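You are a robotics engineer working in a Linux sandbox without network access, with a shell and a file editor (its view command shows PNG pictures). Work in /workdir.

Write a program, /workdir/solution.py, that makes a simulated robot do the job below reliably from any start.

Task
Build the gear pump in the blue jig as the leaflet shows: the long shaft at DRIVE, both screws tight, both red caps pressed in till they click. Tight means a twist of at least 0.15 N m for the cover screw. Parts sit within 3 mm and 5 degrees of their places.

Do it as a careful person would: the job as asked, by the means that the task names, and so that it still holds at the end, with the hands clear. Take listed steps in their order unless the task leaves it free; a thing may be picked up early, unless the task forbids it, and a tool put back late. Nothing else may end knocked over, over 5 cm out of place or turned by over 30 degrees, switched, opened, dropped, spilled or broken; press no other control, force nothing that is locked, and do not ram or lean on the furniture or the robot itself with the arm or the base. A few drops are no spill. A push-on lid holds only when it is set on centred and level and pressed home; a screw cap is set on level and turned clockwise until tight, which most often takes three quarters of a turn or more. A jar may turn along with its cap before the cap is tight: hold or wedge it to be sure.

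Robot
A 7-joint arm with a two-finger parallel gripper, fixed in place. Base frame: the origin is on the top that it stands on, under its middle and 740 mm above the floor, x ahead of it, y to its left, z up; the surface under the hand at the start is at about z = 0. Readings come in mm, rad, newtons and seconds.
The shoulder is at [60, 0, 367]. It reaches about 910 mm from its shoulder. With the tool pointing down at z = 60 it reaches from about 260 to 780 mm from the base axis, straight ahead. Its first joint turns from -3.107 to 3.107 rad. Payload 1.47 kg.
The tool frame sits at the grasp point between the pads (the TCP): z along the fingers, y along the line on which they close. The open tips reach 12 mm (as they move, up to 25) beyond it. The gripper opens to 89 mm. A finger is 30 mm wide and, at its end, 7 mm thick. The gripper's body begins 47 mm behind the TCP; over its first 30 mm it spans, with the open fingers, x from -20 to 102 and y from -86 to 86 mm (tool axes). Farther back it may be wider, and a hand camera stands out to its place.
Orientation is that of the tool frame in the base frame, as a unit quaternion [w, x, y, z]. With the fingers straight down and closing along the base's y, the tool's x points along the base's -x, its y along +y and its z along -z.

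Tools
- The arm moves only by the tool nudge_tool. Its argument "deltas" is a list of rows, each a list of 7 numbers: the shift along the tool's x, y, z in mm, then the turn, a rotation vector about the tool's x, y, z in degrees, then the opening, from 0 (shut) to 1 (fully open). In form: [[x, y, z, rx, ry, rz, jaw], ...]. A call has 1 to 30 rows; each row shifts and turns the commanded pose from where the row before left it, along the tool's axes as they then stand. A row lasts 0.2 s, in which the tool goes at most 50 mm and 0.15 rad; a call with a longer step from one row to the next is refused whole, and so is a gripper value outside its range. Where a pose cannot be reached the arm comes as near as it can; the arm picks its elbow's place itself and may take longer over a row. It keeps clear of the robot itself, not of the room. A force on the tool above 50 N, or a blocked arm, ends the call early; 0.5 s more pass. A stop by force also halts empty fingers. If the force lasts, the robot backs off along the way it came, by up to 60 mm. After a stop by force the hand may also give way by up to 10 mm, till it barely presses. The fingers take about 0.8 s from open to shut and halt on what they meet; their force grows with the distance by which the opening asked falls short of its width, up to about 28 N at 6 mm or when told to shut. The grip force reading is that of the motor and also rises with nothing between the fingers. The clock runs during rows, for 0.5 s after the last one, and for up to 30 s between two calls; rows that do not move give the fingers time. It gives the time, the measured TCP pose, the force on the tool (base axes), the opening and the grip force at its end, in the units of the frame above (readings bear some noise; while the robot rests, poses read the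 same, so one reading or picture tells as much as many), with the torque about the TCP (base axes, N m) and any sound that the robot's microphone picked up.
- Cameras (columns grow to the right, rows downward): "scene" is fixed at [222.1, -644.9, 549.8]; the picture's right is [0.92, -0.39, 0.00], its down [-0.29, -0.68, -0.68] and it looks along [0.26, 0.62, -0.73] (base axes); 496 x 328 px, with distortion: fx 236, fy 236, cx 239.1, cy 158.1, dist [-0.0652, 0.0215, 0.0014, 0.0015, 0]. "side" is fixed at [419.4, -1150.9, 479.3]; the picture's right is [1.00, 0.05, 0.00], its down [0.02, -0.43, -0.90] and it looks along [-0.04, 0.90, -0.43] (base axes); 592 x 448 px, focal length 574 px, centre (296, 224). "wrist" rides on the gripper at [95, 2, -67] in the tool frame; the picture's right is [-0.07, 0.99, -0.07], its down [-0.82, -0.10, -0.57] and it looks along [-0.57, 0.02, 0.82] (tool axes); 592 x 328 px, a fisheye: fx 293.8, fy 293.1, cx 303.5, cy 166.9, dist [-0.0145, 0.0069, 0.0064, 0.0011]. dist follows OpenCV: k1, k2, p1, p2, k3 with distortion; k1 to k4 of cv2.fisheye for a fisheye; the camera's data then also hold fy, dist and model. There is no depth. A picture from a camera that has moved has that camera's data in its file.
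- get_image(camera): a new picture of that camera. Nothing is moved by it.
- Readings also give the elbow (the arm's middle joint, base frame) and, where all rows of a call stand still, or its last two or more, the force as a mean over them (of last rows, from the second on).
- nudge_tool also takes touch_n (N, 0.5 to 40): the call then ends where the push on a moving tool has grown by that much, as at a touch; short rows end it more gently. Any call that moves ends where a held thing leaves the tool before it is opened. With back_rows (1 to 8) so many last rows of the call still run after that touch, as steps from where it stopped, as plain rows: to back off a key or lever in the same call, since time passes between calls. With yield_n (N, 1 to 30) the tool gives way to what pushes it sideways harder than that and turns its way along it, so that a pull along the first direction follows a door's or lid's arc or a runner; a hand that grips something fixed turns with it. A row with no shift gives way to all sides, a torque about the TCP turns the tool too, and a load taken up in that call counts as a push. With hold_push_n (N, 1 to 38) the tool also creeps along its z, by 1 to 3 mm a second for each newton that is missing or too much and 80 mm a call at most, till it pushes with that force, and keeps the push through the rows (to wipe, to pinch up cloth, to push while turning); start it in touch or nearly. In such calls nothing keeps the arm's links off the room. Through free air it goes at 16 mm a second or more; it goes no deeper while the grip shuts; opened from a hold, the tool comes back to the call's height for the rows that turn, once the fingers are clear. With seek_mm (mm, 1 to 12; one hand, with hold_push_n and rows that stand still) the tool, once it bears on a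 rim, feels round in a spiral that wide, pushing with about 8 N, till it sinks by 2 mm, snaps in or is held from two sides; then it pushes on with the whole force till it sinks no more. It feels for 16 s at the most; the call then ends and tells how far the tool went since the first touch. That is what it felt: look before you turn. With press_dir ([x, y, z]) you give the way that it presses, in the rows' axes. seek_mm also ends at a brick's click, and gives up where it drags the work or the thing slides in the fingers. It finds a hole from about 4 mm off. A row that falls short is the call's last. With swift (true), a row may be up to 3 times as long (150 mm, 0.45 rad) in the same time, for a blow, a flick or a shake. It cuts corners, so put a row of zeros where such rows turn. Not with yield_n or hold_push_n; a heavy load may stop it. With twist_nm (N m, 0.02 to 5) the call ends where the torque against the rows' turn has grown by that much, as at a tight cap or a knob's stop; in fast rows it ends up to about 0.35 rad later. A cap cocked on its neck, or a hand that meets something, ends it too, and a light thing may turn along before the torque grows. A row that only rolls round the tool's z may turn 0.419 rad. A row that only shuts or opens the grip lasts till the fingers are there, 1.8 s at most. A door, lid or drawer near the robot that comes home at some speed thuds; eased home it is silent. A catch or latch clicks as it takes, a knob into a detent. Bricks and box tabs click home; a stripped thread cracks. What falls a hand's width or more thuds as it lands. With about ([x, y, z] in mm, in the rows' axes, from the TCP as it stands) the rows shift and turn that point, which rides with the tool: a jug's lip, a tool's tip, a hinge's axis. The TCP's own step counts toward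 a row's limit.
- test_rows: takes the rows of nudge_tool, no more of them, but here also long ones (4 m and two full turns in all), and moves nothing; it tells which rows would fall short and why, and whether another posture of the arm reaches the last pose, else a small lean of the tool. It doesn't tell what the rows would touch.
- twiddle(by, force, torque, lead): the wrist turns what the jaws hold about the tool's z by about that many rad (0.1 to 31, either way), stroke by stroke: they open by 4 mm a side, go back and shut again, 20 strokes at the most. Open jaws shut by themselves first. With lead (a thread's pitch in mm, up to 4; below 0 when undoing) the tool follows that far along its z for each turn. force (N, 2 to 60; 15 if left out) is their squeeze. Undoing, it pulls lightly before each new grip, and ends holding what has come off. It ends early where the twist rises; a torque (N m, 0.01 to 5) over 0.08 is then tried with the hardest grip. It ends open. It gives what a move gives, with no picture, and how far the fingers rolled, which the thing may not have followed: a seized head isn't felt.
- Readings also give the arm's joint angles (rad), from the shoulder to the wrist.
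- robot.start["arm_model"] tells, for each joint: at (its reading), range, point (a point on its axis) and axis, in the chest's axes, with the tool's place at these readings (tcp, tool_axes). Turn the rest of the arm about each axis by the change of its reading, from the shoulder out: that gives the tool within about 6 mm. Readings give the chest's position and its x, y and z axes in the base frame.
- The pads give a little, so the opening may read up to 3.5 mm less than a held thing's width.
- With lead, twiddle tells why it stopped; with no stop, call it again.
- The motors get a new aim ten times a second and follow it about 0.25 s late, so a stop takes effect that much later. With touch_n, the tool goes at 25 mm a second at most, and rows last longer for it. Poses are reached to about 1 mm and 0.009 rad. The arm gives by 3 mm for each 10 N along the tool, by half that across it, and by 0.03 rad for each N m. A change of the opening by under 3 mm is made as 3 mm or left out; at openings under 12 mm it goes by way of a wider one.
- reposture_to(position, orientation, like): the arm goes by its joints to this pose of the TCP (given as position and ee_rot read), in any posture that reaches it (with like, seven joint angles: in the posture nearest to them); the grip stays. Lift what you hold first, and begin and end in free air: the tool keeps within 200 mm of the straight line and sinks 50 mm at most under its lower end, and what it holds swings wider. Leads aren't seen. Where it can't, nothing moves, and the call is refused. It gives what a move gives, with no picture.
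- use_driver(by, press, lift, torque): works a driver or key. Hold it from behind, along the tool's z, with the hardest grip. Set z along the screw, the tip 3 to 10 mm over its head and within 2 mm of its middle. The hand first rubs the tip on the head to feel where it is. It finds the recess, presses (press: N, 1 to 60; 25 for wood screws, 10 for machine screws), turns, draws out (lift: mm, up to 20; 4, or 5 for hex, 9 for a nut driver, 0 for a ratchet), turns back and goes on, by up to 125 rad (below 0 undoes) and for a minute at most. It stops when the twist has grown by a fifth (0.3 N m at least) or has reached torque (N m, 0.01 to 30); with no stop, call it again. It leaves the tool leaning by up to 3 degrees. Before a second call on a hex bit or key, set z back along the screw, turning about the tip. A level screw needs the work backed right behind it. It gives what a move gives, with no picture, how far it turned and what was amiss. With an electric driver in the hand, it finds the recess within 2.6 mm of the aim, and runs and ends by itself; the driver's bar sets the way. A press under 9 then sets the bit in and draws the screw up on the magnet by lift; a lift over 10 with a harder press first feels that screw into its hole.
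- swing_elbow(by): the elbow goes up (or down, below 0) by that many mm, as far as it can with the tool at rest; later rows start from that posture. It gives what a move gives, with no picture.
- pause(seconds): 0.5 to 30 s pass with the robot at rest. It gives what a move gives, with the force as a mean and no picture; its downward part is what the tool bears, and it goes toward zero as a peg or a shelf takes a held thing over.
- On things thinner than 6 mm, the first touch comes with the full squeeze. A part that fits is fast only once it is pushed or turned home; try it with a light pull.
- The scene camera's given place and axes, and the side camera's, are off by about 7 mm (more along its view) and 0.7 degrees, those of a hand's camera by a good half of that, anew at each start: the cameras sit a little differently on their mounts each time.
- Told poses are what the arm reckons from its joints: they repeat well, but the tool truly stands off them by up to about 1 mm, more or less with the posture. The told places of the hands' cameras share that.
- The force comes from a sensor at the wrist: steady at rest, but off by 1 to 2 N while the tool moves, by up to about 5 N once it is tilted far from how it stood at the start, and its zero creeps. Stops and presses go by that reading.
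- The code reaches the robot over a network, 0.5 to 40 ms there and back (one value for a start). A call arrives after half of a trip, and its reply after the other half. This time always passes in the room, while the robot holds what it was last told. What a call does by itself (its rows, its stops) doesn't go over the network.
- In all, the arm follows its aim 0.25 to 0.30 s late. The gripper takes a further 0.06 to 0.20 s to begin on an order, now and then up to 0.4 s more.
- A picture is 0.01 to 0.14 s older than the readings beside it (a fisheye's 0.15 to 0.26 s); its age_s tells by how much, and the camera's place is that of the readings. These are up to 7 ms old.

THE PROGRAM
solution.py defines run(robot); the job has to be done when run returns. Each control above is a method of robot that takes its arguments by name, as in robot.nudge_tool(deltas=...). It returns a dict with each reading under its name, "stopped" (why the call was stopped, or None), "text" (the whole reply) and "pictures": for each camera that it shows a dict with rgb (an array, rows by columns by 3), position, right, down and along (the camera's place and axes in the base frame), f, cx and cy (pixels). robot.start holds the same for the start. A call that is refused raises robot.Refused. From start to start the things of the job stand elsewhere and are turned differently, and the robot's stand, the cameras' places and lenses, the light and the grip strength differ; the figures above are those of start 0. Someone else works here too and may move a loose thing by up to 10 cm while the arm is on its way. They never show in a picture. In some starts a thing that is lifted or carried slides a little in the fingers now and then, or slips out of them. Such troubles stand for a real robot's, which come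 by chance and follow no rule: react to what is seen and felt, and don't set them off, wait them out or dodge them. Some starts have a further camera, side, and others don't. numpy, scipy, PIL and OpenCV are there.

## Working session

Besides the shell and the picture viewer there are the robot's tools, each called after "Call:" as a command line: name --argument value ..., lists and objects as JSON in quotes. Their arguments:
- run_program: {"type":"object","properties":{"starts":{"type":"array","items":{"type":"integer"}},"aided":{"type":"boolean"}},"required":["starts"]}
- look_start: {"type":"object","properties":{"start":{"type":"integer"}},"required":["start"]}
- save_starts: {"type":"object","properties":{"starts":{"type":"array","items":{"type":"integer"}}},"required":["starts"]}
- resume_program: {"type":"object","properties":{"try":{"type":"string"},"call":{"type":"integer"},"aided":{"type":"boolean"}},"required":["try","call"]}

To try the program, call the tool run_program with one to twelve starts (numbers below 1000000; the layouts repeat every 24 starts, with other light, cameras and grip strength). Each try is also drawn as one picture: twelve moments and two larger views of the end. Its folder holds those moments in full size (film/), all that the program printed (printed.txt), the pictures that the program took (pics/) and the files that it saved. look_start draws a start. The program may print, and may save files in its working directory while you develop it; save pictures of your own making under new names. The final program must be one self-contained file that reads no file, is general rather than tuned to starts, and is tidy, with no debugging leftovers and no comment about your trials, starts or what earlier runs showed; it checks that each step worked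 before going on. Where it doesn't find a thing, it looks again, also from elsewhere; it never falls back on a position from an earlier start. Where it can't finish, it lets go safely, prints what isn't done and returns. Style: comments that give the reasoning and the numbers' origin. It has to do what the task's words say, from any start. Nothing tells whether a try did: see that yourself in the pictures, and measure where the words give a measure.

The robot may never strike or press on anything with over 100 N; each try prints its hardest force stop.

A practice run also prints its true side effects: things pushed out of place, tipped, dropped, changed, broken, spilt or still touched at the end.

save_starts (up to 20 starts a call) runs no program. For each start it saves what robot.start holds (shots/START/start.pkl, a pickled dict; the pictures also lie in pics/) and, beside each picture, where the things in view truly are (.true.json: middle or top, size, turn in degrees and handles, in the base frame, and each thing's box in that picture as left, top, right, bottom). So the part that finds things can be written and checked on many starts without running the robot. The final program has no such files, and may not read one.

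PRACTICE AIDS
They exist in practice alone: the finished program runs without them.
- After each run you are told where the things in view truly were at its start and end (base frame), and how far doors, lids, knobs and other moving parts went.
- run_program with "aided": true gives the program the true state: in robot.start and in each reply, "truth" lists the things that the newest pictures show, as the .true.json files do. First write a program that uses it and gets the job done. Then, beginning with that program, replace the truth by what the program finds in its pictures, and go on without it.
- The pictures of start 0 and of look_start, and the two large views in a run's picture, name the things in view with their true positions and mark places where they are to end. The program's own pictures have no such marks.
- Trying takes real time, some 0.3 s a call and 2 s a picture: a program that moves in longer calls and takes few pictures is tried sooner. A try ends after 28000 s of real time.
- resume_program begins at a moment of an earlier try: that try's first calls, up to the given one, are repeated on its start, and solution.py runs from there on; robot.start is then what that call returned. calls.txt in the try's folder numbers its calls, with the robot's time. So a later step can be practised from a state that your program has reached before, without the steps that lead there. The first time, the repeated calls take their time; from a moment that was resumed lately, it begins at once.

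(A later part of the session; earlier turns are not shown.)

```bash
        return self.pivot @ shift(*values[:3]) @ spin("y", values[3]) @ self.part @ spin("z", values[4]), view.pose

    def edges(self, pose, view):
        return self.kind.edges(point(inverse(pose), *view.eye))


def pecks(kind):
    """Where else to try when a part does not go in, as (x, y, turn). Chamfers take up about 1 mm."""
    near = [(x, y, 0) for x, y, _ in circle(0, 0, 0, 1.2, 6)[[0, 3, 1, 4, 2, 5]]]
    far = [(x, y, 0) for x, y, _ in circle(0, 0, 0, 2.4, 10)]
    if kind is IDLER_GEAR:
        return [(0, 0, 5), (0, 0, -5)] + near + [(0, 0, turn) for turn in (10, 15, -10, -15)] + far
    return near + [(0, 0, 1.8), (0, 0, -1.8)] * isinstance(kind, Slab) + far


class Hand:
    """Takes a part, and puts it into a hole or down again."""

    def __init__(self, arm, eye):
        self.arm, self.eye = arm, eye
        self.part, self.move = None, None

    def hover(self, room, tool, opening, least):
        """The tool's pose lifted to where nothing is near, but at least by so much."""
        return raised(tool, max(least, Arm.MARGIN - self.arm.headroom(room, tool, opening)))

    def take(self, part, move):
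        arm, bench = self.arm, self.eye.bench
        tool = move.pose @ move.grip
        above = self.hover(bench.room(), tool, move.opening, 25)
        arm.travel(bench.room(), above, move.opening)
        arm.settle(above)
        self.check_still_there(part)
        # Where the tips must all but touch the bench top, they feel for it first.
        gap = min(place(tool, finger_points(opening))[:, 2].min() for opening in (move.opening,)) - bench.top[2, 3]
        if gap < 2.5:
            touched = arm.feel(raised(tool, -gap - 2.5), step=4)
            blocked = arm.height > tool[2, 3] - gap + 2
            if not blocked:
                arm.move(raised(arm.pose, gap if touched else gap + 1))
        else:
            blocked = arm.feel(tool, step=5) and arm.height > tool[2, 3] + 1.5
            tool = raised(tool, arm.height - tool[2, 3])
        if blocked:
            raise Setback("the fingers met something on their way down")
        grip = inverse(raised(move.pose, arm.height - tool[2, 3])) @ arm.pose
        arm.jaws(0)
        # The pads give by up to 3.5 mm.
        if not move.width - 3.5 < arm.width < move.width + 1.5:
            width = arm.width
            arm.jaws(move.opening)
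            raise Setback(f"the jaws shut to {width:.1f} mm instead of {move.width:.1f}")
        self.part, part.seen = part, None
        self.hold(move._replace(grip=grip))
        # Straight up and gently, since it may stand 18 mm deep in a rack.
        arm.move(raised(arm.pose, 26), step=7)

    def hold(self, move):
        self.move = move
        self.arm.load = place(inverse(move.grip), self.part.kind.skin)

    def check_still_there(self, part):
        """A last look from just above the grip. It is a poor angle, so it is not heeded twice in a row."""
        view, seen = self.eye.picture(), part.seen
        hidden = self.eye.bench.room(part).hides(seen.middle + circle(0, 0, 0, 4, 6), view.eye).any()
        again = Sighting([view.tinted(part.kind.material)], part.kind, seen.spot, seen.tilt, seen.floor)
        gone = again.quality < 0.25 or np.linalg.norm(again.middle - seen.middle) > 3
        part.doubted = gone and not part.doubted and not (hidden and seen.floor == -np.inf)
        if part.doubted:
            raise Setback("it does not seem to be where it was")

    def check_grip(self, view):
        """Follows the part if it has slid in the fingers."""
        kind, move = self.part.kind, self.move
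        views = [view.tinted(kind.material)]
        model = InHand(kind, self.arm.pose, move.grip, move.width)
        spread = [0.4, 0.1, 0.4, 1, 3 if isinstance(kind, Gear) else 0.05]
        values, _ = fit_edges(views, model, np.zeros(5), spread, (6, 3, 2))
        pose = model.poses(values, view)[0]
        if rate(views, model, pose)[0] > 0.35:
            self.hold(move._replace(grip=inverse(pose) @ self.arm.pose))

    def insert(self, step):
        """Brings the part over its seat, lowers it in by touch and lets go."""
        arm, bench = self.arm, self.eye.bench
        seat = inverse(bench.pump) @ self.move.goal
        depth = step.mouth - seat[2, 3]
        arm.travel(bench.room(), self.hover(bench.room(), self.move.goal @ self.move.grip, self.move.width, depth + 10))
        view = self.eye.picture()
        self.check_grip(view)
        if isinstance(step.kind, Turned):
            for points in step.kind.obstacles(arm.pose @ inverse(self.move.grip)):
                view.cover(points, 3)
            bench.find_pump([view])
        goal = raised(bench.pump @ seat, self.move.short)
        self.lower(goal, depth - self.move.short, step)
        self.part.seat = shift(0, 0, step.seat[2] - seat[2, 3]) @ seat
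        self.let_go()

    def lower(self, goal, depth, step):
        """Lowers the part by that depth to the goal. Wherever it hangs, it is tried a little to the side."""
        arm, grip = self.arm, self.move.grip
        aim, left, least, tries = goal, depth + 1, depth + 3, iter(())
        while True:
            above = raised(aim @ grip, left + 2)
            arm.move(above, step=15)
            arm.settle(above)
            arm.feel(raised(aim @ grip, -1.0 if self.move.short == 0 else 0), step=3, force=min(step.push, 4))
            floor = (goal @ grip)[2, 3]
            left = arm.press(step.push, floor + 0.5) - floor
            if left < step.slack:
                return
            if left < least - 3 or least > depth + 2:
                goal, least, tries = aim, min(left, depth), iter(pecks(step.kind))
            x, y, turn = next(tries, (None,) * 3)
            arm.move(raised(arm.pose, 2.5))
            if x is None:
                raise Setback(f"it hangs {left:.1f} mm above its seat")
            aim, left = shift(x, y, 0) @ goal @ spin("z", turn), left + 0.5

    def lay_down(self):
        """Sets the part on the bench by touch and lets go."""
        arm, bench, move = self.arm, self.eye.bench, self.move
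        arm.travel(bench.room(), self.hover(bench.room(), move.goal @ move.grip, move.width, 15))
        self.check_grip(self.eye.picture())
        tool = move.goal @ self.move.grip
        arm.move(raised(tool, 8), step=15)
        if not arm.feel(raised(tool, -8), step=2, force=2.5):
            raise Setback("the bench top was not felt under the part")
        part = self.part
        self.let_go()
        part.last_place = point(move.goal, z=part.kind.length / 2)

    def let_go(self):
        self.arm.jaws(self.move.width + RELEASE)
        self.part = None
        self.arm.move(raised(self.arm.pose, 45), step=12)


# ---------------------------------------------------------------------------------------------
# The job
# ---------------------------------------------------------------------------------------------
# In the pump's frame, which is the end plate's:
#   seat    where the part's frame ends up      mouth   the height at which its underside can first catch
#   proud   how far above the seat it stands when it has merely dropped in
#   push    the most force while it is held     slack   how far short of its depth it may be let go
#   spot    where the fingertips press it home  tamp    and with what force
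Step = namedtuple("Step", "kind seat mouth proud push slack spot tamp")

STEPS = (
    [Step(END_PLATE, (0, 0, 0), 10, 0, 8, 3, (0, 0, 18), 8)]
    + [Step(BUSH, (x, 0, 4), 18, 0, 14, 2.5, (x, 0, 18), 42) for x in (DRIVE_X, -DRIVE_X)]
    + [Step(DOWEL, (x, y, 4), 18, 0, 20, 9, (x, y, 46), 44) for x, y in Slab.DOWEL_HOLES]
    + [Step(HOUSING, (0, 0, 18), 46, 0, 12, 3, (0, 19, 36), 12),
       Step(DRIVE_GEAR, (DRIVE_X, 0, 6), 36, 0, 8, 3, (DRIVE_X, 0, 73.6), 10),
       Step(IDLER_GEAR, (-DRIVE_X, 0, 6), 36, 0, 6, 3, (-DRIVE_X, 0, 47.6), 10),
       Step(COVER, (0, 0, 36), 73.6, 0, 14, 3, (-DRIVE_X, 0, 36 + BOSS_TOP), 15)]
    + [Step(SCREW, (x, y, 12), 52, 5, 3, 8, (x, y, 60), 0) for x, y in Slab.SCREW_HOLES]
    # The port on the leaflet's side comes first: the hand has to reach it across the other one.
    + [Step(CAP, (x, y, 44), 52, 1.3, 4, 1.5, (x, y, 64), 42) for x, y in PORTS[::-1]])


def persist(action, what, attempts=3):
    for _ in range(attempts):
        try:
            return action()
        except Setback as trouble:
            print(f"{what}: {trouble}")
    raise CannotFinish(f"{what}: no success in {attempts} attempts")


class Job:
    TIGHT = 0.22        # N m; the task asks for 0.15

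    def __init__(self, robot):
        self.arm = Arm(robot)
        self.eye = Eye(self.arm)
        self.hand = Hand(self.arm, self.eye)
        self.placed = {}        # the part that has been put in for a step
        self.done = []

    @property
    def bench(self):
        return self.eye.bench

    def build(self):
        persist(self.eye.set_up, "finding the jig")
        persist(self.eye.survey, "finding the parts")
        for step in STEPS:
            persist(lambda: self.do(step), step.kind.name, 8)
            self.done.append(step)

    def do(self, step):
        self.clear_hand()
        for _ in range(4):
            if step in self.placed:
                return self.secure(step)
            part = self.eye.find(step.kind)
            self.hand.take(part, self.choose_move(part, step))
            if self.hand.move.is_seat:
                self.hand.insert(step)
                self.placed[step] = part
            else:
                self.hand.lay_down()
        raise Setback("it was laid down again and again without coming to lie well")

    def clear_hand(self):
        """After a setback: puts down what is still held, or notes where it was lost."""
        part, move = self.hand.part, self.hand.move
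        if part and len(self.arm.load):
            placing = Planner(self.arm, self.bench.room()).placing(move.grip, move.width, self.resting_goals(part.kind, move.pose))
            if not placing:
                raise Setback("there is nowhere to put the part down")
            self.hand.move = move._replace(goal=placing[0])
            self.hand.lay_down()
        elif part:
            part.last_place, self.hand.part = point(self.arm.pose), None

    def choose_move(self, part, step):
        """Straight into the pump if any grip allows it; else stood up, or laid where there is more room."""
        kind, pose = part.kind, part.seen.pose
        choices = [self.seat_goals(step)]
        if tilt_of(pose) > 20 and (kind is BUSH or isinstance(kind, Gear)):
            # The squat bush settles onto its end from up to 52 degrees.
            choices += [self.resting_goals(kind, spin("y", tilt)) for tilt in ((15, -15, 32, -32) if kind is BUSH else (0,))]
        if tilt_of(pose) > 160:
            choices += [self.resting_goals(kind, spin("y", tilt)) for tilt in (120, -120)]
        planner = Planner(self.arm, self.bench.room(part))
        for goals in choices + [self.resting_goals(kind, pose)]:
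            move = planner.move(part.seen, goals)
            if move:
                return move
        raise Setback("no grip was found that clears what stands near")

    def seat_goals(self, step):
        yaws = np.arange(0, 360, step.kind.period if isinstance(step.kind, Slab) or step.kind is IDLER_GEAR else 10.0)
        if step.kind is IDLER_GEAR:
            # A tooth of one gear faces a gap of the other, and they turn opposite ways.
            drive = next(part for part in self.bench.parts if part.kind is DRIVE_GEAR)
            yaws = yaws + Gear.period / 2 - heading_of(drive.seat)
        poses = self.bench.pump @ raised(shift(*step.seat), step.proud) @ spin("z", yaws)
        # It has to be in far enough to stand by itself.
        short = {BUSH: 8.6, DOWEL: 4, IDLER_GEAR: 3, SCREW: 20, CAP: 2.5}.get(step.kind, 0)
        return Goals(poses, np.zeros(len(poses)), short, True)

    def resting_goals(self, kind, pose):
        """Poses at free places on the bench, tilted like this one."""
        room, shoulder = self.bench.room(), self.arm.chain.shoulder
        rest = rigid((0, 0, 0), pose[:3, :3]) @ shift(0, 0, -kind.length / 2)
        rest = raised(rest, -place(rest, kind.skin)[:, 2].min())
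        spots = list(free_spots(room, self.bench.top, shoulder))
        poses = np.concatenate([shift(*spot) @ spin("z", np.arange(0, 360, 15)) @ rest for spot in spots])
        # A lying part is handiest with its top pointing away from the shoulder.
        inward = (poses[:, :2, 2] * unit((shoulder - point(poses))[:, :2])).sum(1)
        costs = np.repeat(np.arange(len(spots)), 24) / 2 + 2 * inward
        clear = room.headroom(place(poses, kind.skin), 12) > -1
        return Goals(poses[clear], costs[clear], 0.5, False)

    def secure(self, step):
        """Presses or screws the part home, and makes sure that it is there."""
        part = self.placed[step]
        self.arm.sounds = ""
        proud = self.tamp(part, step)
        there = -2.5 < proud < step.mouth - step.seat[2] - 1
        if step.kind is SCREW and -2.5 < proud < 9:
            self.tighten(part, step)
            proud = self.tamp(part, step)
        if not self.eye.inspect(part) or not there:
            part.seat, part.last_place = None, point(self.bench.pump, *step.spot)
            del self.placed[step]
            raise Setback(f"it is not in its seat (felt {proud:+.1f} mm off its height)")
        if proud > 1.8:
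            raise Setback(f"it stands {proud:.1f} mm proud")
        if step.kind is CAP and not self.clicked() and proud > 0.5:
            raise Setback("it has not clicked")

    def clicked(self):
        return "snap" in self.arm.sounds or "click" in self.arm.sounds

    def tamp(self, part, step):
        """Presses on the part with the shut fingertips. Returns how far it then stands above its seat."""
        arm, bench = self.arm, self.bench
        tool = Planner(arm, bench.room(part)).touch(point(bench.pump, *step.spot))
        above = self.hand.hover(bench.room(), tool, 0, 30 if step.kind is SCREW else 20)
        arm.travel(bench.room(), above, 0)
        if not arm.feel(raised(tool, -4), step=3):
            return -4
        lowest = arm.height
        if step.kind is CAP:
            lowest = arm.press(step.tamp, tool[2, 3] - 2, self.clicked)
        elif step.tamp:
            lowest = arm.press(step.tamp, tool[2, 3] + 0.2)
        arm.move(above)
        return lowest - tool[2, 3]

    def tighten(self, part, step):
        """Turns the screw clockwise with the fingers, stroke by stroke, till the wrist feels it tight."""
        arm, opening = self.arm, 20
        head = point(self.bench.pump, *step.seat[:2], step.mouth + 1.6)
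        first, angle = Planner(arm, self.bench.room(part)).strokes(head, opening)
        middle = first @ spin("z", angle / 2)
        above = self.hand.hover(self.bench.room(), middle, opening, 20)
        arm.travel(self.bench.room(), above, opening)
        arm.settle(above)
        if arm.feel(middle, step=4):
            if arm.height > middle[2, 3] + 1:
                raise Setback("the fingers did not get down round its head")
            first = raised(first, 1)
        turned = 0
        while turned < 7 * 360:     # it takes about four turns
            if arm.move(first):
                raise Setback(f"the hand was stopped beside it ({arm.stopped})")
            arm.jaws(0)
            if not 10 < arm.width < 15:
                arm.jaws(opening)
                raise Setback("its head is not between the fingers")
            count = int(np.ceil(angle / 10))
            stopped = arm.run([arm.row((0, 0, 0, 0, 0, angle / count))] * count, twist_nm=self.TIGHT)
            turned += untwist(inverse(first) @ arm.pose)[5]
            arm.jaws(opening)
            if stopped:
                arm.move(middle, above)
                return
        raise Setback("it does not come tight")

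    def retire(self):
        """Leaves the hand empty, open and well above the bench."""
        try:
            persist(self.clear_hand, "putting the part down", 2)
        except CannotFinish:
            self.arm.feel(raised(self.arm.pose, -self.arm.height), step=5)
            self.hand.let_go()
        self.arm.move(raised(self.arm.pose, max(10, 200 - self.arm.height)))
        self.arm.jaws(60)


def run(robot):
    job = Job(robot)
    try:
        job.build()
        print("The pump is built.")
    except CannotFinish as trouble:
        left = [step.kind.name for step in STEPS if step not in job.done]
        print(f"Stopped: {trouble}. Not done: {', '.join(left)}.")
    job.retire()
E
python3 - <<'E'
s=open('/workdir/src/01_geometry.py').read()
s=s.replace("import itertools\n","import itertools\nfrom collections import namedtuple\n")
open('/workdir/src/01_geometry.py','w').write(s)
s=open('/workdir/src/08_grips.py').read()
s=s.replace("    leans = np.r_[0:111:7, 104:4:-7][:16]\n","").replace("np.r_[leans, -leans[1:]]","range(-112, 113, 7)")
open('/workdir/src/08_grips.py','w').write(s)
s=open('/workdir/src/09_job.py').read()
s=s.replace("min(place(tool, finger_points(opening))[:, 2].min() for opening in (move.opening,))","place(tool, finger_points(move.opening))[:, 2].min()")
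open('/workdir/src/09_job.py','w').write(s)
s=open('/workdir/src/02_parts.py').read()
s=s.replace("        self.rims = np.vstack(rims)\n","        self.rims = np.vstack(rims)\n        self.bosses = [circle(*ring) for ring in rings if ring[2] > top]\n")
s=s.replace("return [place(pose, self.skin)]","return [place(pose, points) for points in [self.skin] + self.bosses]")
open('/workdir/src/02_parts.py','w').write(s)
s=open('/workdir/src/06_bench.py').read()
s=s.replace('''once it is in the pump
''','''once it is in the pump
        self.last_place = None  # where to search first when it is lost
        self.tries = 0
        self.doubted = False
''')
s=s.replace('''    def recognise(''','''    def top_slab(self):
        return max((part for part in self.parts if part.seat is not None and isinstance(part.kind, Slab)),
                   key=lambda part: part.seat[2, 3], default=None)

    def find_pump(self, views):
        """The pump can shift by a millimetre in the jig. Tells whether its top was made out."""
        slab = self.top_slab()
        seen = Sighting(views, slab.kind, self.pump @ slab.seat, reaches=(6, 3, 1.5))
        pump = seen.pose @ inverse(slab.seat)
        found = seen.quality > 0.4 and np.abs(untwist(inverse(self.jig) @ pump)).max() < 4
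        if found:
            self.pump = raised(pump, self.jig[2, 3] - pump[2, 3])
        return found

    def recognise(''')
s=s.replace('''        for part in parts:
            part.seen = None
''','''        for part in parts:
            part.seen, part.last_place = None, part.seen.middle if part.seen else part.last_place
''')
open('/workdir/src/06_bench.py','w').write(s)
s=open('/workdir/src/07_looking.py').read()
a=s.index('    def search_near('); b=s.index('    def close_views(')
s=s[:a]+'''    def lost_parts(self):
        return [part for part in self.loose_parts() if not part.seen]

    def search_near(self, centre):
        """Looks for lost parts round a point: on the bench top, and on whatever they may have fallen onto."""
        bench, half = self.bench, 170
        frame = shift(*centre[:2], bench.top[2, 3])
        views = self.sweep(frame, half, half, 0)
        if views:
            bench.recognise(views, self.lost_parts(), frame, half, half)

    def find(self, kind):
        """A loose part of this kind, just seen from close by, as are its neighbours."""
        bench = self.bench
        for turn in (0, 0, 70, -70, 0):
            for part in self.lost_parts():
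                if not part.seen and part.last_place is not None:
                    self.search_near(part.last_place)
                    part.last_place = None
            known = [part for part in self.loose_parts() if part.kind is kind and part.seen]
            if not known:
                self.survey(turn)
                continue
            centre = min(known, key=lambda part: 1000 * part.tries
                         + np.linalg.norm(part.seen.middle - point(self.arm.pose))).seen.middle
            near = [part for part in self.loose_parts() if part.seen and np.linalg.norm((part.seen.middle - centre)[:2]) < 60]
            target = min(near, key=lambda part: np.linalg.norm(part.seen.middle - centre))
            target.tries += 1
            views = self.close_views(point(target.seen.pose, z=kind.length * 0.7), bench.room(target))
            bench.recognise(views, near, shift(*centre[:2], bench.top[2, 3]), 100, 100)
            found = [part for part in near if part.kind is kind and part.seen
                     and np.linalg.norm(part.seen.middle - centre) < 20]
            if found:
                if any(not part.seen for part in near):
                    self.search_near(centre)
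                return min(found, key=lambda part: np.linalg.norm(part.seen.middle - centre))
        raise CannotFinish(f"no {kind.name} was found")

    def inspect(self, part):
        """Looks down on the pump, notes how it now lies and tells whether the part shows in its seat."""
        bench, slab = self.bench, self.bench.top_slab()
        top = point(bench.pump @ slab.seat, z=slab.kind.length)
        turn = np.clip(wrap(heading_of(self.arm.pose) - bearing(self.arm.chain.shoulder - top)), -60, 60)
        view = self.look(bench.room(), top, 165, turn, -18)
        if not view:
            raise Setback("the camera cannot get over the pump")
        if not bench.find_pump([view]):
            if part is slab:
                return False
            raise Setback("the pump cannot be made out")
        if part is slab or part.kind in (DOWEL, SCREW):     # those two are better felt than seen
            return True
        spots = bench.pump @ shift(*point(part.seat)) @ spin("z", part.kind.yaws(0))
        seen = max((Sighting([view.tinted(part.kind.material)], part.kind, spot, 0, top[2] - 2, (2, 1.5)) for spot in spots),
                   key=lambda seen: seen.quality)
        part.seat = shift(*point(part.seat)) @ spin("z", heading_of(inverse(bench.pump) @ seen.pose))
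        return seen.quality > 0.25

'''+s[b:]
open('/workdir/src/07_looking.py','w').write(s)
E
cat > dev/log.py <<'E'
import pickle, time, sys, traceback, builtins
np.set_printoptions(precision=1, suppress=True, linewidth=200)
_L=open('log.txt','w'); _D=[]; _S=dict(n=0,t=0,job=None,truth=None)
def log(*a): builtins.print('%4d %6.1f'%(_S['n'],_S['t']),*a,file=_L,flush=True)
def print(*a): builtins.print('[%d]'%_S['n'],*a); log('PRINT',*a)
def who():
    f=sys._getframe(2); out=[]
    while f:
        n=f.f_code.co_name
        if n not in('run','call','<lambda>','persist','build','wrapped','_run','<module>','do','<listcomp>','<genexpr>') and 'solution' in f.f_code.co_filename: out.append(n)
        f=f.f_back
    return '/'.join(out[::-1])
class Spy:
    def __init__(s,r): s.r=r; s.start=r.start; s.Refused=r.Refused
    def __getattr__(s,name):
        def call(**kw):
            _S['n']+=1; w=who()
            try: o=getattr(s.r,name)(**kw)
            except s.r.Refused as e: log('  ',w,name,'REFUSED',str(e)[:150]); raise
            _S['t']=o.get('time') or _S['t']; job=_S['job']; B=job and job.bench
            if name=='get_image':
                P=dict(o['pictures']['wrist']); P['png']=cv2.imencode('.png',P.pop('rgb'))[1]
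                pickle.dump(dict(n=_S['n'],tag=w,P=P,T=job.arm.pose,w=job.arm.width,truth=o.get('truth'),mount=job.eye.mount,q=job.arm.posture,
                    bench=B and dict(jig=B.jig,racks=B.racks,pump=B.pump,leaflet=B.leaflet,parts=[(p.kind.name,p.seen and (p.seen.pose,p.seen.spot,p.seen.tilt,p.seen.floor),p.seat) for p in B.parts]),
                    held=job.hand.part and (job.hand.part.kind.name,tuple(job.hand.move))),open('pics.pkl','ab')); log('  ',w,'PIC')
            else:
                p=np.array(o['position']); p=point(inverse(B.jig),*p) if B else p
                log('  ',w,p,'F',np.array(o['contact_force']),'Tz %.2f w %.1f'%(o['wrist_torque'][2],o['width']),o.get('stopped') or '',*[l for l in o['text'].splitlines() if 'heard' in l])
            return o
        return call
def hook(cls,name,fn):
    old=getattr(cls,name)
    def wrapped(self,*a,**k):
        t=time.process_time(); pre=fn(self,*a,**k); next(pre); r=old(self,*a,**k)
        try: pre.send((r,time.process_time()-t))
        except StopIteration: pass
        return r
    setattr(cls,name,wrapped)
def JP(p): return point(inverse(_S['job'].bench.jig),*p)
def h(self,robot): _S['job']=self; self.eye=type('E',(),dict(bench=None)); yield
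hook(Job,'__init__',h)
def h(self,views,parts,*a):
    r,t=yield
    log('RECOGNISE %d views %.0fs'%(len(views),t),'; '.join('%s %s'%(p.kind.name,'%s T%.0f ev%.1f'%(JP(p.seen.middle),p.seen.tilt,p.seen.evidence) if p.seen else 'LOST') for p in parts))
hook(Bench,'recognise',h)
def h(self,part,step):
    m,t=yield; a,b=m.pose@m.grip,m.goal@m.grip; jy=heading_of(self.bench.jig)
    log('MOVE %s %.0fs seat=%s pick h%.0f l%.0f place h%.0f l%.0f w%.1f open%.1f short%.1f'%(part.kind.name,t,m.is_seat,wrap(heading_of(a)-jy),lean_of(a),wrap(heading_of(b)-jy),lean_of(b),m.width,m.opening,m.short),'top in tool',point(inverse(m.grip),z=part.kind.length),JP(point(m.goal)))
hook(Job,'choose_move',h)
def h(self,view):
    g=self.move.grip; yield; n=self.move.grip; k=self.part.kind
    log('GRIP',k.name,'tip moved',point(inverse(n))-point(inverse(g)),'rot',untwist(inverse(n)@g)[3:],'q %.2f'%rate([view.tinted(k.material)],InHand(k,self.arm.pose,n,10),self.arm.pose@inverse(n))[0])
hook(Hand,'check_grip',h)
def h(self,views): r,t=yield; log('PUMP',r,untwist(inverse(self.jig)@self.pump)[[0,1,5]])
hook(Bench,'find_pump',h)
def h(self,part,step): r,t=yield; log('TAMP',part.kind.name,'%.1f'%r)
hook(Job,'tamp',h)
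def h(self,goal,depth,step): n=_S['n']; yield; log('LOWERED',step.kind.name,'calls',_S['n']-n,'off',untwist(inverse(goal@self.move.grip)@self.arm.pose))
hook(Hand,'lower',h)
_run=run
def run(robot):
    pickle.dump({k:v for k,v in robot.start.items()},open('start.pkl','wb'))
    try: _run(Spy(robot))
    except Exception: print(traceback.format_exc()[-900:])
E
python3 build.py dev/log.py && cat > t4.py <<'E'
from ds import *
import time,sys,os
class R: pass
for f in [SETS[int(k)] for k in sys.argv[1:]]:
    S=load(f); table=raised(S['jig'],-10)
    r=R(); r.start=dict(S['start'],pictures={'wrist':S['data'][0]['P']}); job=Job(r)
    B=job.eye.bench=Bench(S['jig'],find_leaflet([d['v'] for d in S['data'][:6]],table)[0])
    V=[B.prepare(d['v']) for d in S['data'] if d['tag']=='survey' or 'screw' in d['tag']]
    B.recognise(V,B.parts,table@shift(70,0,0),420,300); jy=heading_of(B.jig); print(S['name'])
    for step in STEPS:
        ps=[p for p in B.parts if p.kind is step.kind and p.seen]
        if not ps: print(step.kind.name,'lost'); continue
        part=ps[0]
        for k in range(3):
            t=time.time()
            try: m=job.choose_move(part,step)
            except Setback as e: print('  ',step.kind.name,e,time.time()-t,point(inverse(B.jig)@part.seen.pose)); break
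            a,b=m.pose@m.grip,m.goal@m.grip
            if time.time()-t>3 or abs(lean_of(a))+abs(lean_of(b))>1 or m.opening-m.width<9 or len(sys.argv)==2:
              print('   %s %.0fs seat=%s pick h%.0f l%.0f place h%.0f l%.0f w%.1f open%.1f short%.1f'%(part.kind.name,time.time()-t,m.is_seat,wrap(heading_of(a)-jy),lean_of(a),wrap(heading_of(b)-jy),lean_of(b),m.width,m.opening,m.short),point(inverse(m.grip),z=part.kind.length),point(inverse(B.jig)@m.goal) if not m.is_seat else '')
            if m.is_seat: break
            part.seen.pose=m.goal
        part.seen=None; part.seat=shift(*step.seat)
E
python3 t4.py 10
```

```text
020_start37
   end plate 0s seat=True pick h156 l0 place h180 l0 w54.0 open64.0 short-0.0 [-0.    0.    8.14] 
   bush 1s seat=True pick h165 l0 place h180 l0 w18.0 open28.0 short8.5 [-0.  0. 18.] 
   bush 1s seat=True pick h-93 l-0 place h180 l0 w18.0 open28.0 short8.5 [-0.  0. 18.] 
   dowel 0s seat=True pick h177 l-0 place h-180 l0 w10.0 open20.0 short-0.0 [-0.    0.    3.82] 
   dowel 0s seat=True pick h179 l-0 place h-170 l0 w10.0 open20.0 short-0.0 [-0.    0.    3.82] 
   housing 0s seat=True pick h143 l7 place h180 l7 w54.0 open64.0 short-0.0 [-1.48  0.   10.06] 
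   drive gear 1s seat=False pick h91 l3 place h31 l3 w30.0 open40.0 short-0.0 [-51.21   0.    28.84] [-38.33 112.87  10.35]
   drive gear 0s seat=True pick h-149 l18 place h-58 l-84 w12.0 open22.0 short-0.0 [14.96 -0.   19.16] 
   idler gear 1s seat=False pick h-71 l-0 place h177 l-56 w30.0 open40.0 short-0.0 [17.24 -0.    2.09] [-10. 130. -10.]
   idler gear 1s seat=False pick h-155 l0 place h-140 l0 w12.0 open22.0 short-0.0 [-0.   -0.   16.89] [-100.  160.  -10.]
   idler gear 1s seat=False pick h-140 l0 place h-155 l0 w12.0 open22.0 short-0.0 [-0.   -0.   16.89] [-10. 130. -10.]
   cover 0s seat=True pick h-179 l14 place h0 l14 w54.0 open64.0 short-0.0 [-2.03  0.   14.02] 
   screw 0s seat=False pick h-60 l20 place h-30 l20 w13.0 open23.0 short-0.0 [ 4.14  0.   22.95] [ -20.66 -117.94   -6.11]
   screw 0s seat=True pick h150 l1 place h-90 l-84 w13.0 open23.0 short7.7 [ 3.98 -0.   21.5 ] 
   screw 0s seat=True pick h164 l1 place h150 l-84 w13.0 open16.2 short1.8 [-2.02 -0.   21.5 ] 
   cap 1s seat=False pick h66 l1 place h-9 l1 w16.0 open26.0 short-0.0 [-6.    0.   22.08] [  -9.89 -128.49   -2.  ]
   cap 1s seat=False pick h-9 l1 place h36 l1 w16.0 open26.0 short-0.0 [-6.    0.   22.08] [-18.06 124.08  -2.  ]
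   cap 1s seat=False pick h36 l1 place h-9 l1 w16.0 open26.0 short-0.0 [-6.    0.   22.08] [  -9.89 -128.49   -2.  ]
   cap 1s seat=False pick h-117 l1 place h-27 l1 w16.0 open26.0 short-0.0 [-6.    0.   22.08] [  -8.88 -125.4    -2.  ]
   cap 0s seat=True pick h153 l6 place h-90 l-84 w16.0 open26.0 short1.5 [-2.03  0.   21.35] 
```

```bash
cd /workdir && ls && wc -l src/*.py && cat src/01_geometry.py src/02_parts.py
```

```text
__pycache__
ba0.py
base0.py
build.py
dev
ds.py
exp0.py
fitc.py
kin0.py
main.py
mont.py
mount0.npy
pics
runs
shots
solution.py
src
start0
t1.py
t2.py
t3.py
t4.py
tools.py
tr.py
v
  145 src/01_geometry.py
  164 src/02_parts.py
  337 src/03_robot.py
  240 src/04_camera.py
  160 src/05_search.py
  139 src/06_bench.py
  218 src/07_looking.py
  192 src/08_grips.py
  359 src/09_job.py
 1954 total
"""Builds the gear pump in the blue jig, in the order of the leaflet.

The wrist camera finds the jig and is calibrated on it, then finds the parts by their colour and
outline. Each part is looked at again just before it is taken. Grips and paths are chosen against
a height map of the bench. Each step is checked by touch, by sound or by the wrist's torque.

Lengths are in mm, forces in N, angles in degrees (joint angles in rad). A pose is a 4 x 4 matrix
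in the base frame; the helpers also take stacks of poses.
"""
import copy
import itertools
from collections import namedtuple

import cv2
import numpy as np
from scipy.optimize import least_squares
from scipy.spatial.transform import Rotation


class Setback(Exception):
    """One attempt went wrong; the step can be tried again after a new look."""


class NoWay(Setback):
    """The arm cannot get to a pose; it has not moved."""


class CannotFinish(Exception):
    """The job has to be left unfinished."""


# ---------------------------------------------------------------------------------------------
# Geometry
# ---------------------------------------------------------------------------------------------

def shift(x, y, z):
    offset = np.stack(np.broadcast_arrays(x, y, z), -1)
    pose = np.tile(np.eye(4), offset.shape[:-1] + (1, 1))
    pose[..., :3, 3] = offset
    return pose


def spin(axis, degrees):
    angle = np.radians(np.asarray(degrees, float))
    i, j = {"x": (1, 2), "y": (2, 0), "z": (0, 1)}[axis]
    pose = np.tile(np.eye(4), angle.shape + (1, 1))
    pose[..., i, i] = pose[..., j, j] = np.cos(angle)
    pose[..., j, i], pose[..., i, j] = np.sin(angle), -np.sin(angle)
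    return pose


def rigid(position, rotation):
    pose = shift(*position)
    pose[:3, :3] = rotation
    return pose


def twist(values):
    """The pose for a shift and a rotation vector (degrees), given as six numbers."""
    return rigid(values[:3], Rotation.from_rotvec(np.radians(values[3:6])).as_matrix())


def untwist(pose):
    return np.r_[pose[:3, 3], np.degrees(Rotation.from_matrix(pose[:3, :3]).as_rotvec())]


inverse = np.linalg.inv


def place(pose, points):
    return np.asarray(points, float) @ np.swapaxes(pose[..., :3, :3], -1, -2) + pose[..., None, :3, 3]


def point(pose, x=0.0, y=0.0, z=0.0):
    return (pose @ np.array([x, y, z, 1.0]))[..., :3]


def raised(pose, height):
    return shift(0, 0, height) @ pose


def facing(heading, lean=0.0):
    """Tool axes. The camera looks toward the heading; a lean above 0 swings the fingers that way."""
    return spin("z", heading) @ spin("y", 180 - np.asarray(lean, float))


def bearing(vector):
    return np.degrees(np.arctan2(vector[..., 1], vector[..., 0]))


def heading_of(pose):
    """The heading of a tool pose, or the yaw of a part: both keep their y axis level."""
    return bearing(pose[..., :3, 1]) - 90


def tilt_of(pose):
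    return np.degrees(np.arccos(np.clip(pose[..., 2, 2], -1, 1)))


def wrap(degrees, period=360):
    return (degrees + period / 2) % period - period / 2


def unit(vectors):
    return vectors / (np.linalg.norm(vectors, axis=-1, keepdims=True) + 1e-9)


def combinations(*axes):
    """All combinations of the given values, as one flat array for each axis."""
    return [grid.ravel() for grid in np.meshgrid(*[np.asarray(a, float) for a in axes], indexing="ij")]


def block(xs, ys, zs, spacing):
    axes = [np.linspace(a, b, int(np.ceil(abs(b - a) / spacing)) + 1) for a, b in (xs, ys, zs)]
    return np.stack(combinations(*axes), -1)


def circle(x, y, z, radius, count=24):
    angle = np.arange(count) * 2 * np.pi / count
    return np.c_[x + radius * np.cos(angle), y + radius * np.sin(angle), np.full(count, float(z))]


def rectangle(x0, x1, y0, y1, z=0.0):
    return np.array([[x0, y0, z], [x1, y0, z], [x1, y1, z], [x0, y1, z]], float)


def loop(points):
    """An edge is a list of short pieces, each a row of its middle and its span. This one is closed."""
    return np.c_[points, (np.roll(points, -1, 0) - np.roll(points, 1, 0)) / 2]


def stretch(start, end, spacing=2.5):
    """A straight edge."""
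    start, end = np.asarray(start, float), np.asarray(end, float)
    count = max(2, int(np.linalg.norm(end - start) / spacing))
    points = start + (np.arange(count)[:, None] + 0.5) / count * (end - start)
    return np.c_[points, np.tile((end - start) / count, (count, 1))]


def sides(corners, inset, spacing):
    """The edges of a polygon, without its corners."""
    pairs = zip(corners, np.roll(corners, -1, 0))
    return np.vstack([stretch(a + inset * unit(b - a), b - inset * unit(b - a), spacing) for a, b in pairs])


# ---------------------------------------------------------------------------------------------
# The kinds of part
# ---------------------------------------------------------------------------------------------
# All sizes of the parts, the jig and the racks were measured in calibrated wrist pictures and with
# the jaws. A part's frame sits in the middle of its underside as it stands in the pump. For an eye
# given in that frame, a kind tells its edges and its swatches: points of a known material.

def from_above(eye):
    return unit(eye)[2] > 0.68


class Slab:
    """End plate, housing or cover: 92 x 54 with rounded corners. Rings are (x, y, z, radius)."""
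    rests = (0,)
    reversible = False
    DOWEL_HOLES = ((-33, -16), (33, 16))
    SCREW_HOLES = ((33, -16), (-33, 16))
    OUTLINE = np.vstack([circle(x, y, 0, 9.5, 16)[np.arange(4 * k, 4 * k + 5) % 16]
                         for k, (x, y) in enumerate([(36.5, 17.5), (-36.5, 17.5), (-36.5, -17.5), (36.5, -17.5)])])

    def __init__(self, name, material, top, rings, period):
        self.name, self.material, self.length, self.period = name, material, top, period
        self.skin = np.vstack([self.OUTLINE, self.OUTLINE + [0, 0, top], block((-36, 36), (-27, 27), (0, 0), 9)])
        rims = [sides(rectangle(-46, 46, -27, 27, top - 0.5), 9, 4)]
        rims += [loop(circle(x, y, top - 0.4, 5.4, 12)) for x, y in self.DOWEL_HOLES]
        rims += [loop(circle(x, y, top - 0.4, 4.6, 12)) for x, y in self.SCREW_HOLES]
        for x, y, z, radius in rings:
            rim = loop(circle(x, y, z - 0.4, radius, int(2.2 * radius)))
            rims.append(rim[rim[:, 0] * x >= 0])        # the housing's two bores run into each other
        self.rims = np.vstack(rims)
        self.bosses = [circle(*ring) for ring in rings if ring[2] > top]
        self.marks = {material: np.vstack([rectangle(-20, 20, -22, 22, top), circle(0, 0, top, 38, 2)])}

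    def edges(self, eye):
        return self.rims

    def swatches(self, eye):
        return self.marks

    def yaws(self, tilt):
        return np.arange(0, self.period, 4.0)

    def resting(self, tilt):
        return np.eye(4)

    def obstacles(self, pose):
        return [place(pose, points) for points in [self.skin] + self.bosses]


class Turned:
    """A part made of round sections, each given as (from z, to z, radius)."""
    period = 360

    def __init__(self, name, material, sections, rests, reversible=False, bore=0):
        self.name, self.material, self.sections = name, material, np.array(sections, float)
        self.rests, self.reversible, self.bore = rests, reversible, bore
        self.length = self.sections[-1, 1]
        self.skin = np.vstack([circle(0, 0, z, radius, 12) for low, high, radius in sections for z in (low, high)])

    def edges(self, eye):
        rows = np.vstack([rows for section in self.sections for rows in self.section_edges(eye, *section)])
        # On a plain part only the outline shows, where the line of sight misses the part both before
        # and behind. Teeth and metal end faces also stand out against the part itself.
        steps = np.arange(1, 45, 1.2)
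        if self.material in ("red", "black") or not (from_above(eye) or isinstance(self, Gear)):
            steps = np.r_[steps, -steps]
        rows = rows[~self.contains(rows[:, None, :3] + steps[:, None] * unit(eye - rows[:, :3])[:, None]).any(1)]
        if self.bore and from_above(eye):
            rows = np.vstack([rows, loop(circle(0, 0, self.length, self.bore, 16))])
        return rows

    def contains(self, points):
        z, out = points[..., 2], np.hypot(points[..., 0], points[..., 1])
        radius = self.sections[np.searchsorted(self.sections[:-1, 1], z), 2]
        near_step = np.abs(z[..., None] - self.sections[:-1, 1]).min(-1, initial=1) < 0.2
        return (z > 0.2) & (z < self.length - 0.2) & (out < np.where(near_step, self.sections[0, 2], radius) - 0.7)

    def section_edges(self, eye, low, high, radius):
        rows = [loop(circle(0, 0, z, radius - 0.5, 16)) for z in (low, high)]       # the rims are chamfered
        aside = np.hypot(*eye[:2])
        if aside > 3 * radius:
            for side in (-1, 1):
                tangent = spin("z", bearing(eye) + side * np.degrees(np.arccos(radius / aside)))
                rows.append(stretch(point(tangent, radius, 0, low + 0.5), point(tangent, radius, 0, high - 0.5),
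                                    2 * np.linalg.norm(eye) / aside))
        return rows

    def swatches(self, eye):
        if from_above(eye):
            return {self.material: circle(0, 0, self.length, (self.bore + self.sections[-1, 2]) / 2, 8)}
        return {self.material: np.c_[np.zeros((8, 2)), np.linspace(2.5, self.length - 2.5, 8)]}

    def yaws(self, tilt):
        """Steps in which the ends move by about 3 mm."""
        if tilt % 180 == 0:
            return np.zeros(1)
        return np.arange(0, 180 if self.reversible and tilt == 90 else 360, 360 / round(self.length))

    def resting(self, tilt):
        """The pose at that tilt with the middle over the origin and the lowest point at z = 0."""
        pose = spin("y", tilt) @ shift(0, 0, -self.length / 2)
        return raised(pose, -place(pose, self.skin)[:, 2].min())

    def obstacles(self, pose):
        return list(place(pose, self.skin).reshape(len(self.sections), -1, 3))


class Gear(Turned):
    """Ten teeth, from radius 9.4 to 15, on a 12 mm shaft."""
    period = 36
    FACE = 29.6
    TOOTH = np.array([[9.4, -1.4, 0], [12, -1.7, 0], [14.8, -0.7, 0], [14.8, 0.7, 0], [12, 1.7, 0], [9.4, 1.4, 0]])

    def __init__(self, name, length, rests, reversible):
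        super().__init__(name, "steel", [(0, 12, 6), (12, self.FACE, 15), (self.FACE, length, 6)], rests, reversible)
        self.corners = place(spin("z", np.arange(0, 360, self.period)), self.TOOTH).reshape(-1, 3)
        self.spans = np.roll(self.corners, -1, 0) - self.corners

    def contains(self, points):
        out = np.hypot(points[..., 0], points[..., 1])
        aside = out * np.abs(np.sin(np.radians(wrap(bearing(points), self.period))))
        return super().contains(points) & ((out < 9.2) | (aside < np.interp(out, [9.4, 12, 14.8], [1.1, 1.4, 0.5])))

    def section_edges(self, eye, low, high, radius):
        # From above, the shaft's end is the clearest mark, and what lies under the teeth is in the dark.
        above = from_above(eye)
        if high != self.FACE:
            return super().section_edges(eye, low, high, radius) * (1 if not above else 2 if high > self.FACE else 0)
        rows = [np.c_[self.corners + self.spans / 2 + [0, 0, z], self.spans] for z in ([high] if above else [low, high])]
        lit = np.cross(self.spans, eye - self.corners)[:, 2] < 0
        ridges = [] if above else self.corners[lit != np.roll(lit, 1)]
        return rows + [stretch(corner + [0, 0, low], corner + [0, 0, high], 4) for corner in ridges
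                       if np.linalg.norm(corner) > 11]

    def resting(self, tilt):
        """A lying gear rests on two teeth, wherever its shaft ends."""
        pose = super().resting(tilt) @ spin("z", self.period / 2)
        if abs(tilt) < 20:
            return pose
        return raised(pose, -place(pose @ shift(0, 0, self.sections[1, :2]), self.corners)[..., 2].min())

    def yaws(self, tilt):
        return super().yaws(tilt) if tilt else np.arange(0, self.period, 6.0)


DRIVE_X = -12.5         # where the drive shaft stands; the idler's is opposite
PORTS = ((0, -17.4), (0, 17.4))
BOSS_TOP = 17.6         # the shaft seal and the disc over the idler stand this high on the cover

END_PLATE = Slab("end plate", "grey", 18, [(x, 0, 18, 9.4) for x in (DRIVE_X, -DRIVE_X)], period=180)
HOUSING = Slab("housing", "green", 18, [(x, 0, 18, 15.7) for x in (DRIVE_X, -DRIVE_X)], period=180)
COVER = Slab("cover", "grey", 16, [(DRIVE_X, 0, BOSS_TOP, 8.9), (DRIVE_X, 0, BOSS_TOP, 6.2), (-DRIVE_X, 0, BOSS_TOP, 8.2)]
             + [(x, y, 16, 5.6) for x, y in PORTS], period=360)
COVER.marks["brass"] = circle(DRIVE_X, 0, BOSS_TOP, 7.6, 8)     # the seal tells the cover's way round

# The rests are the tilts at which a part lies still: on an end, on a flank or on two rims.
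BUSH = Turned("bush", "brass", [(0, 14, 9)], rests=(0, 90), reversible=True, bore=6.2)
DOWEL = Turned("dowel", "bright", [(0, 42, 5)], rests=(0, 90), reversible=True)
DRIVE_GEAR = Gear("drive gear", 67.6, rests=(0, 90, 103, 115), reversible=False)
IDLER_GEAR = Gear("idler gear", 41.6, rests=(0, 54, 90), reversible=True)
SCREW = Turned("screw", "black", [(0, 40, 3.9), (40, 48, 6.5)], rests=(85.5,))
CAP = Turned("cap", "red", [(0, 8, 5.1), (8, 20, 8)], rests=(0, 90, 180))
```

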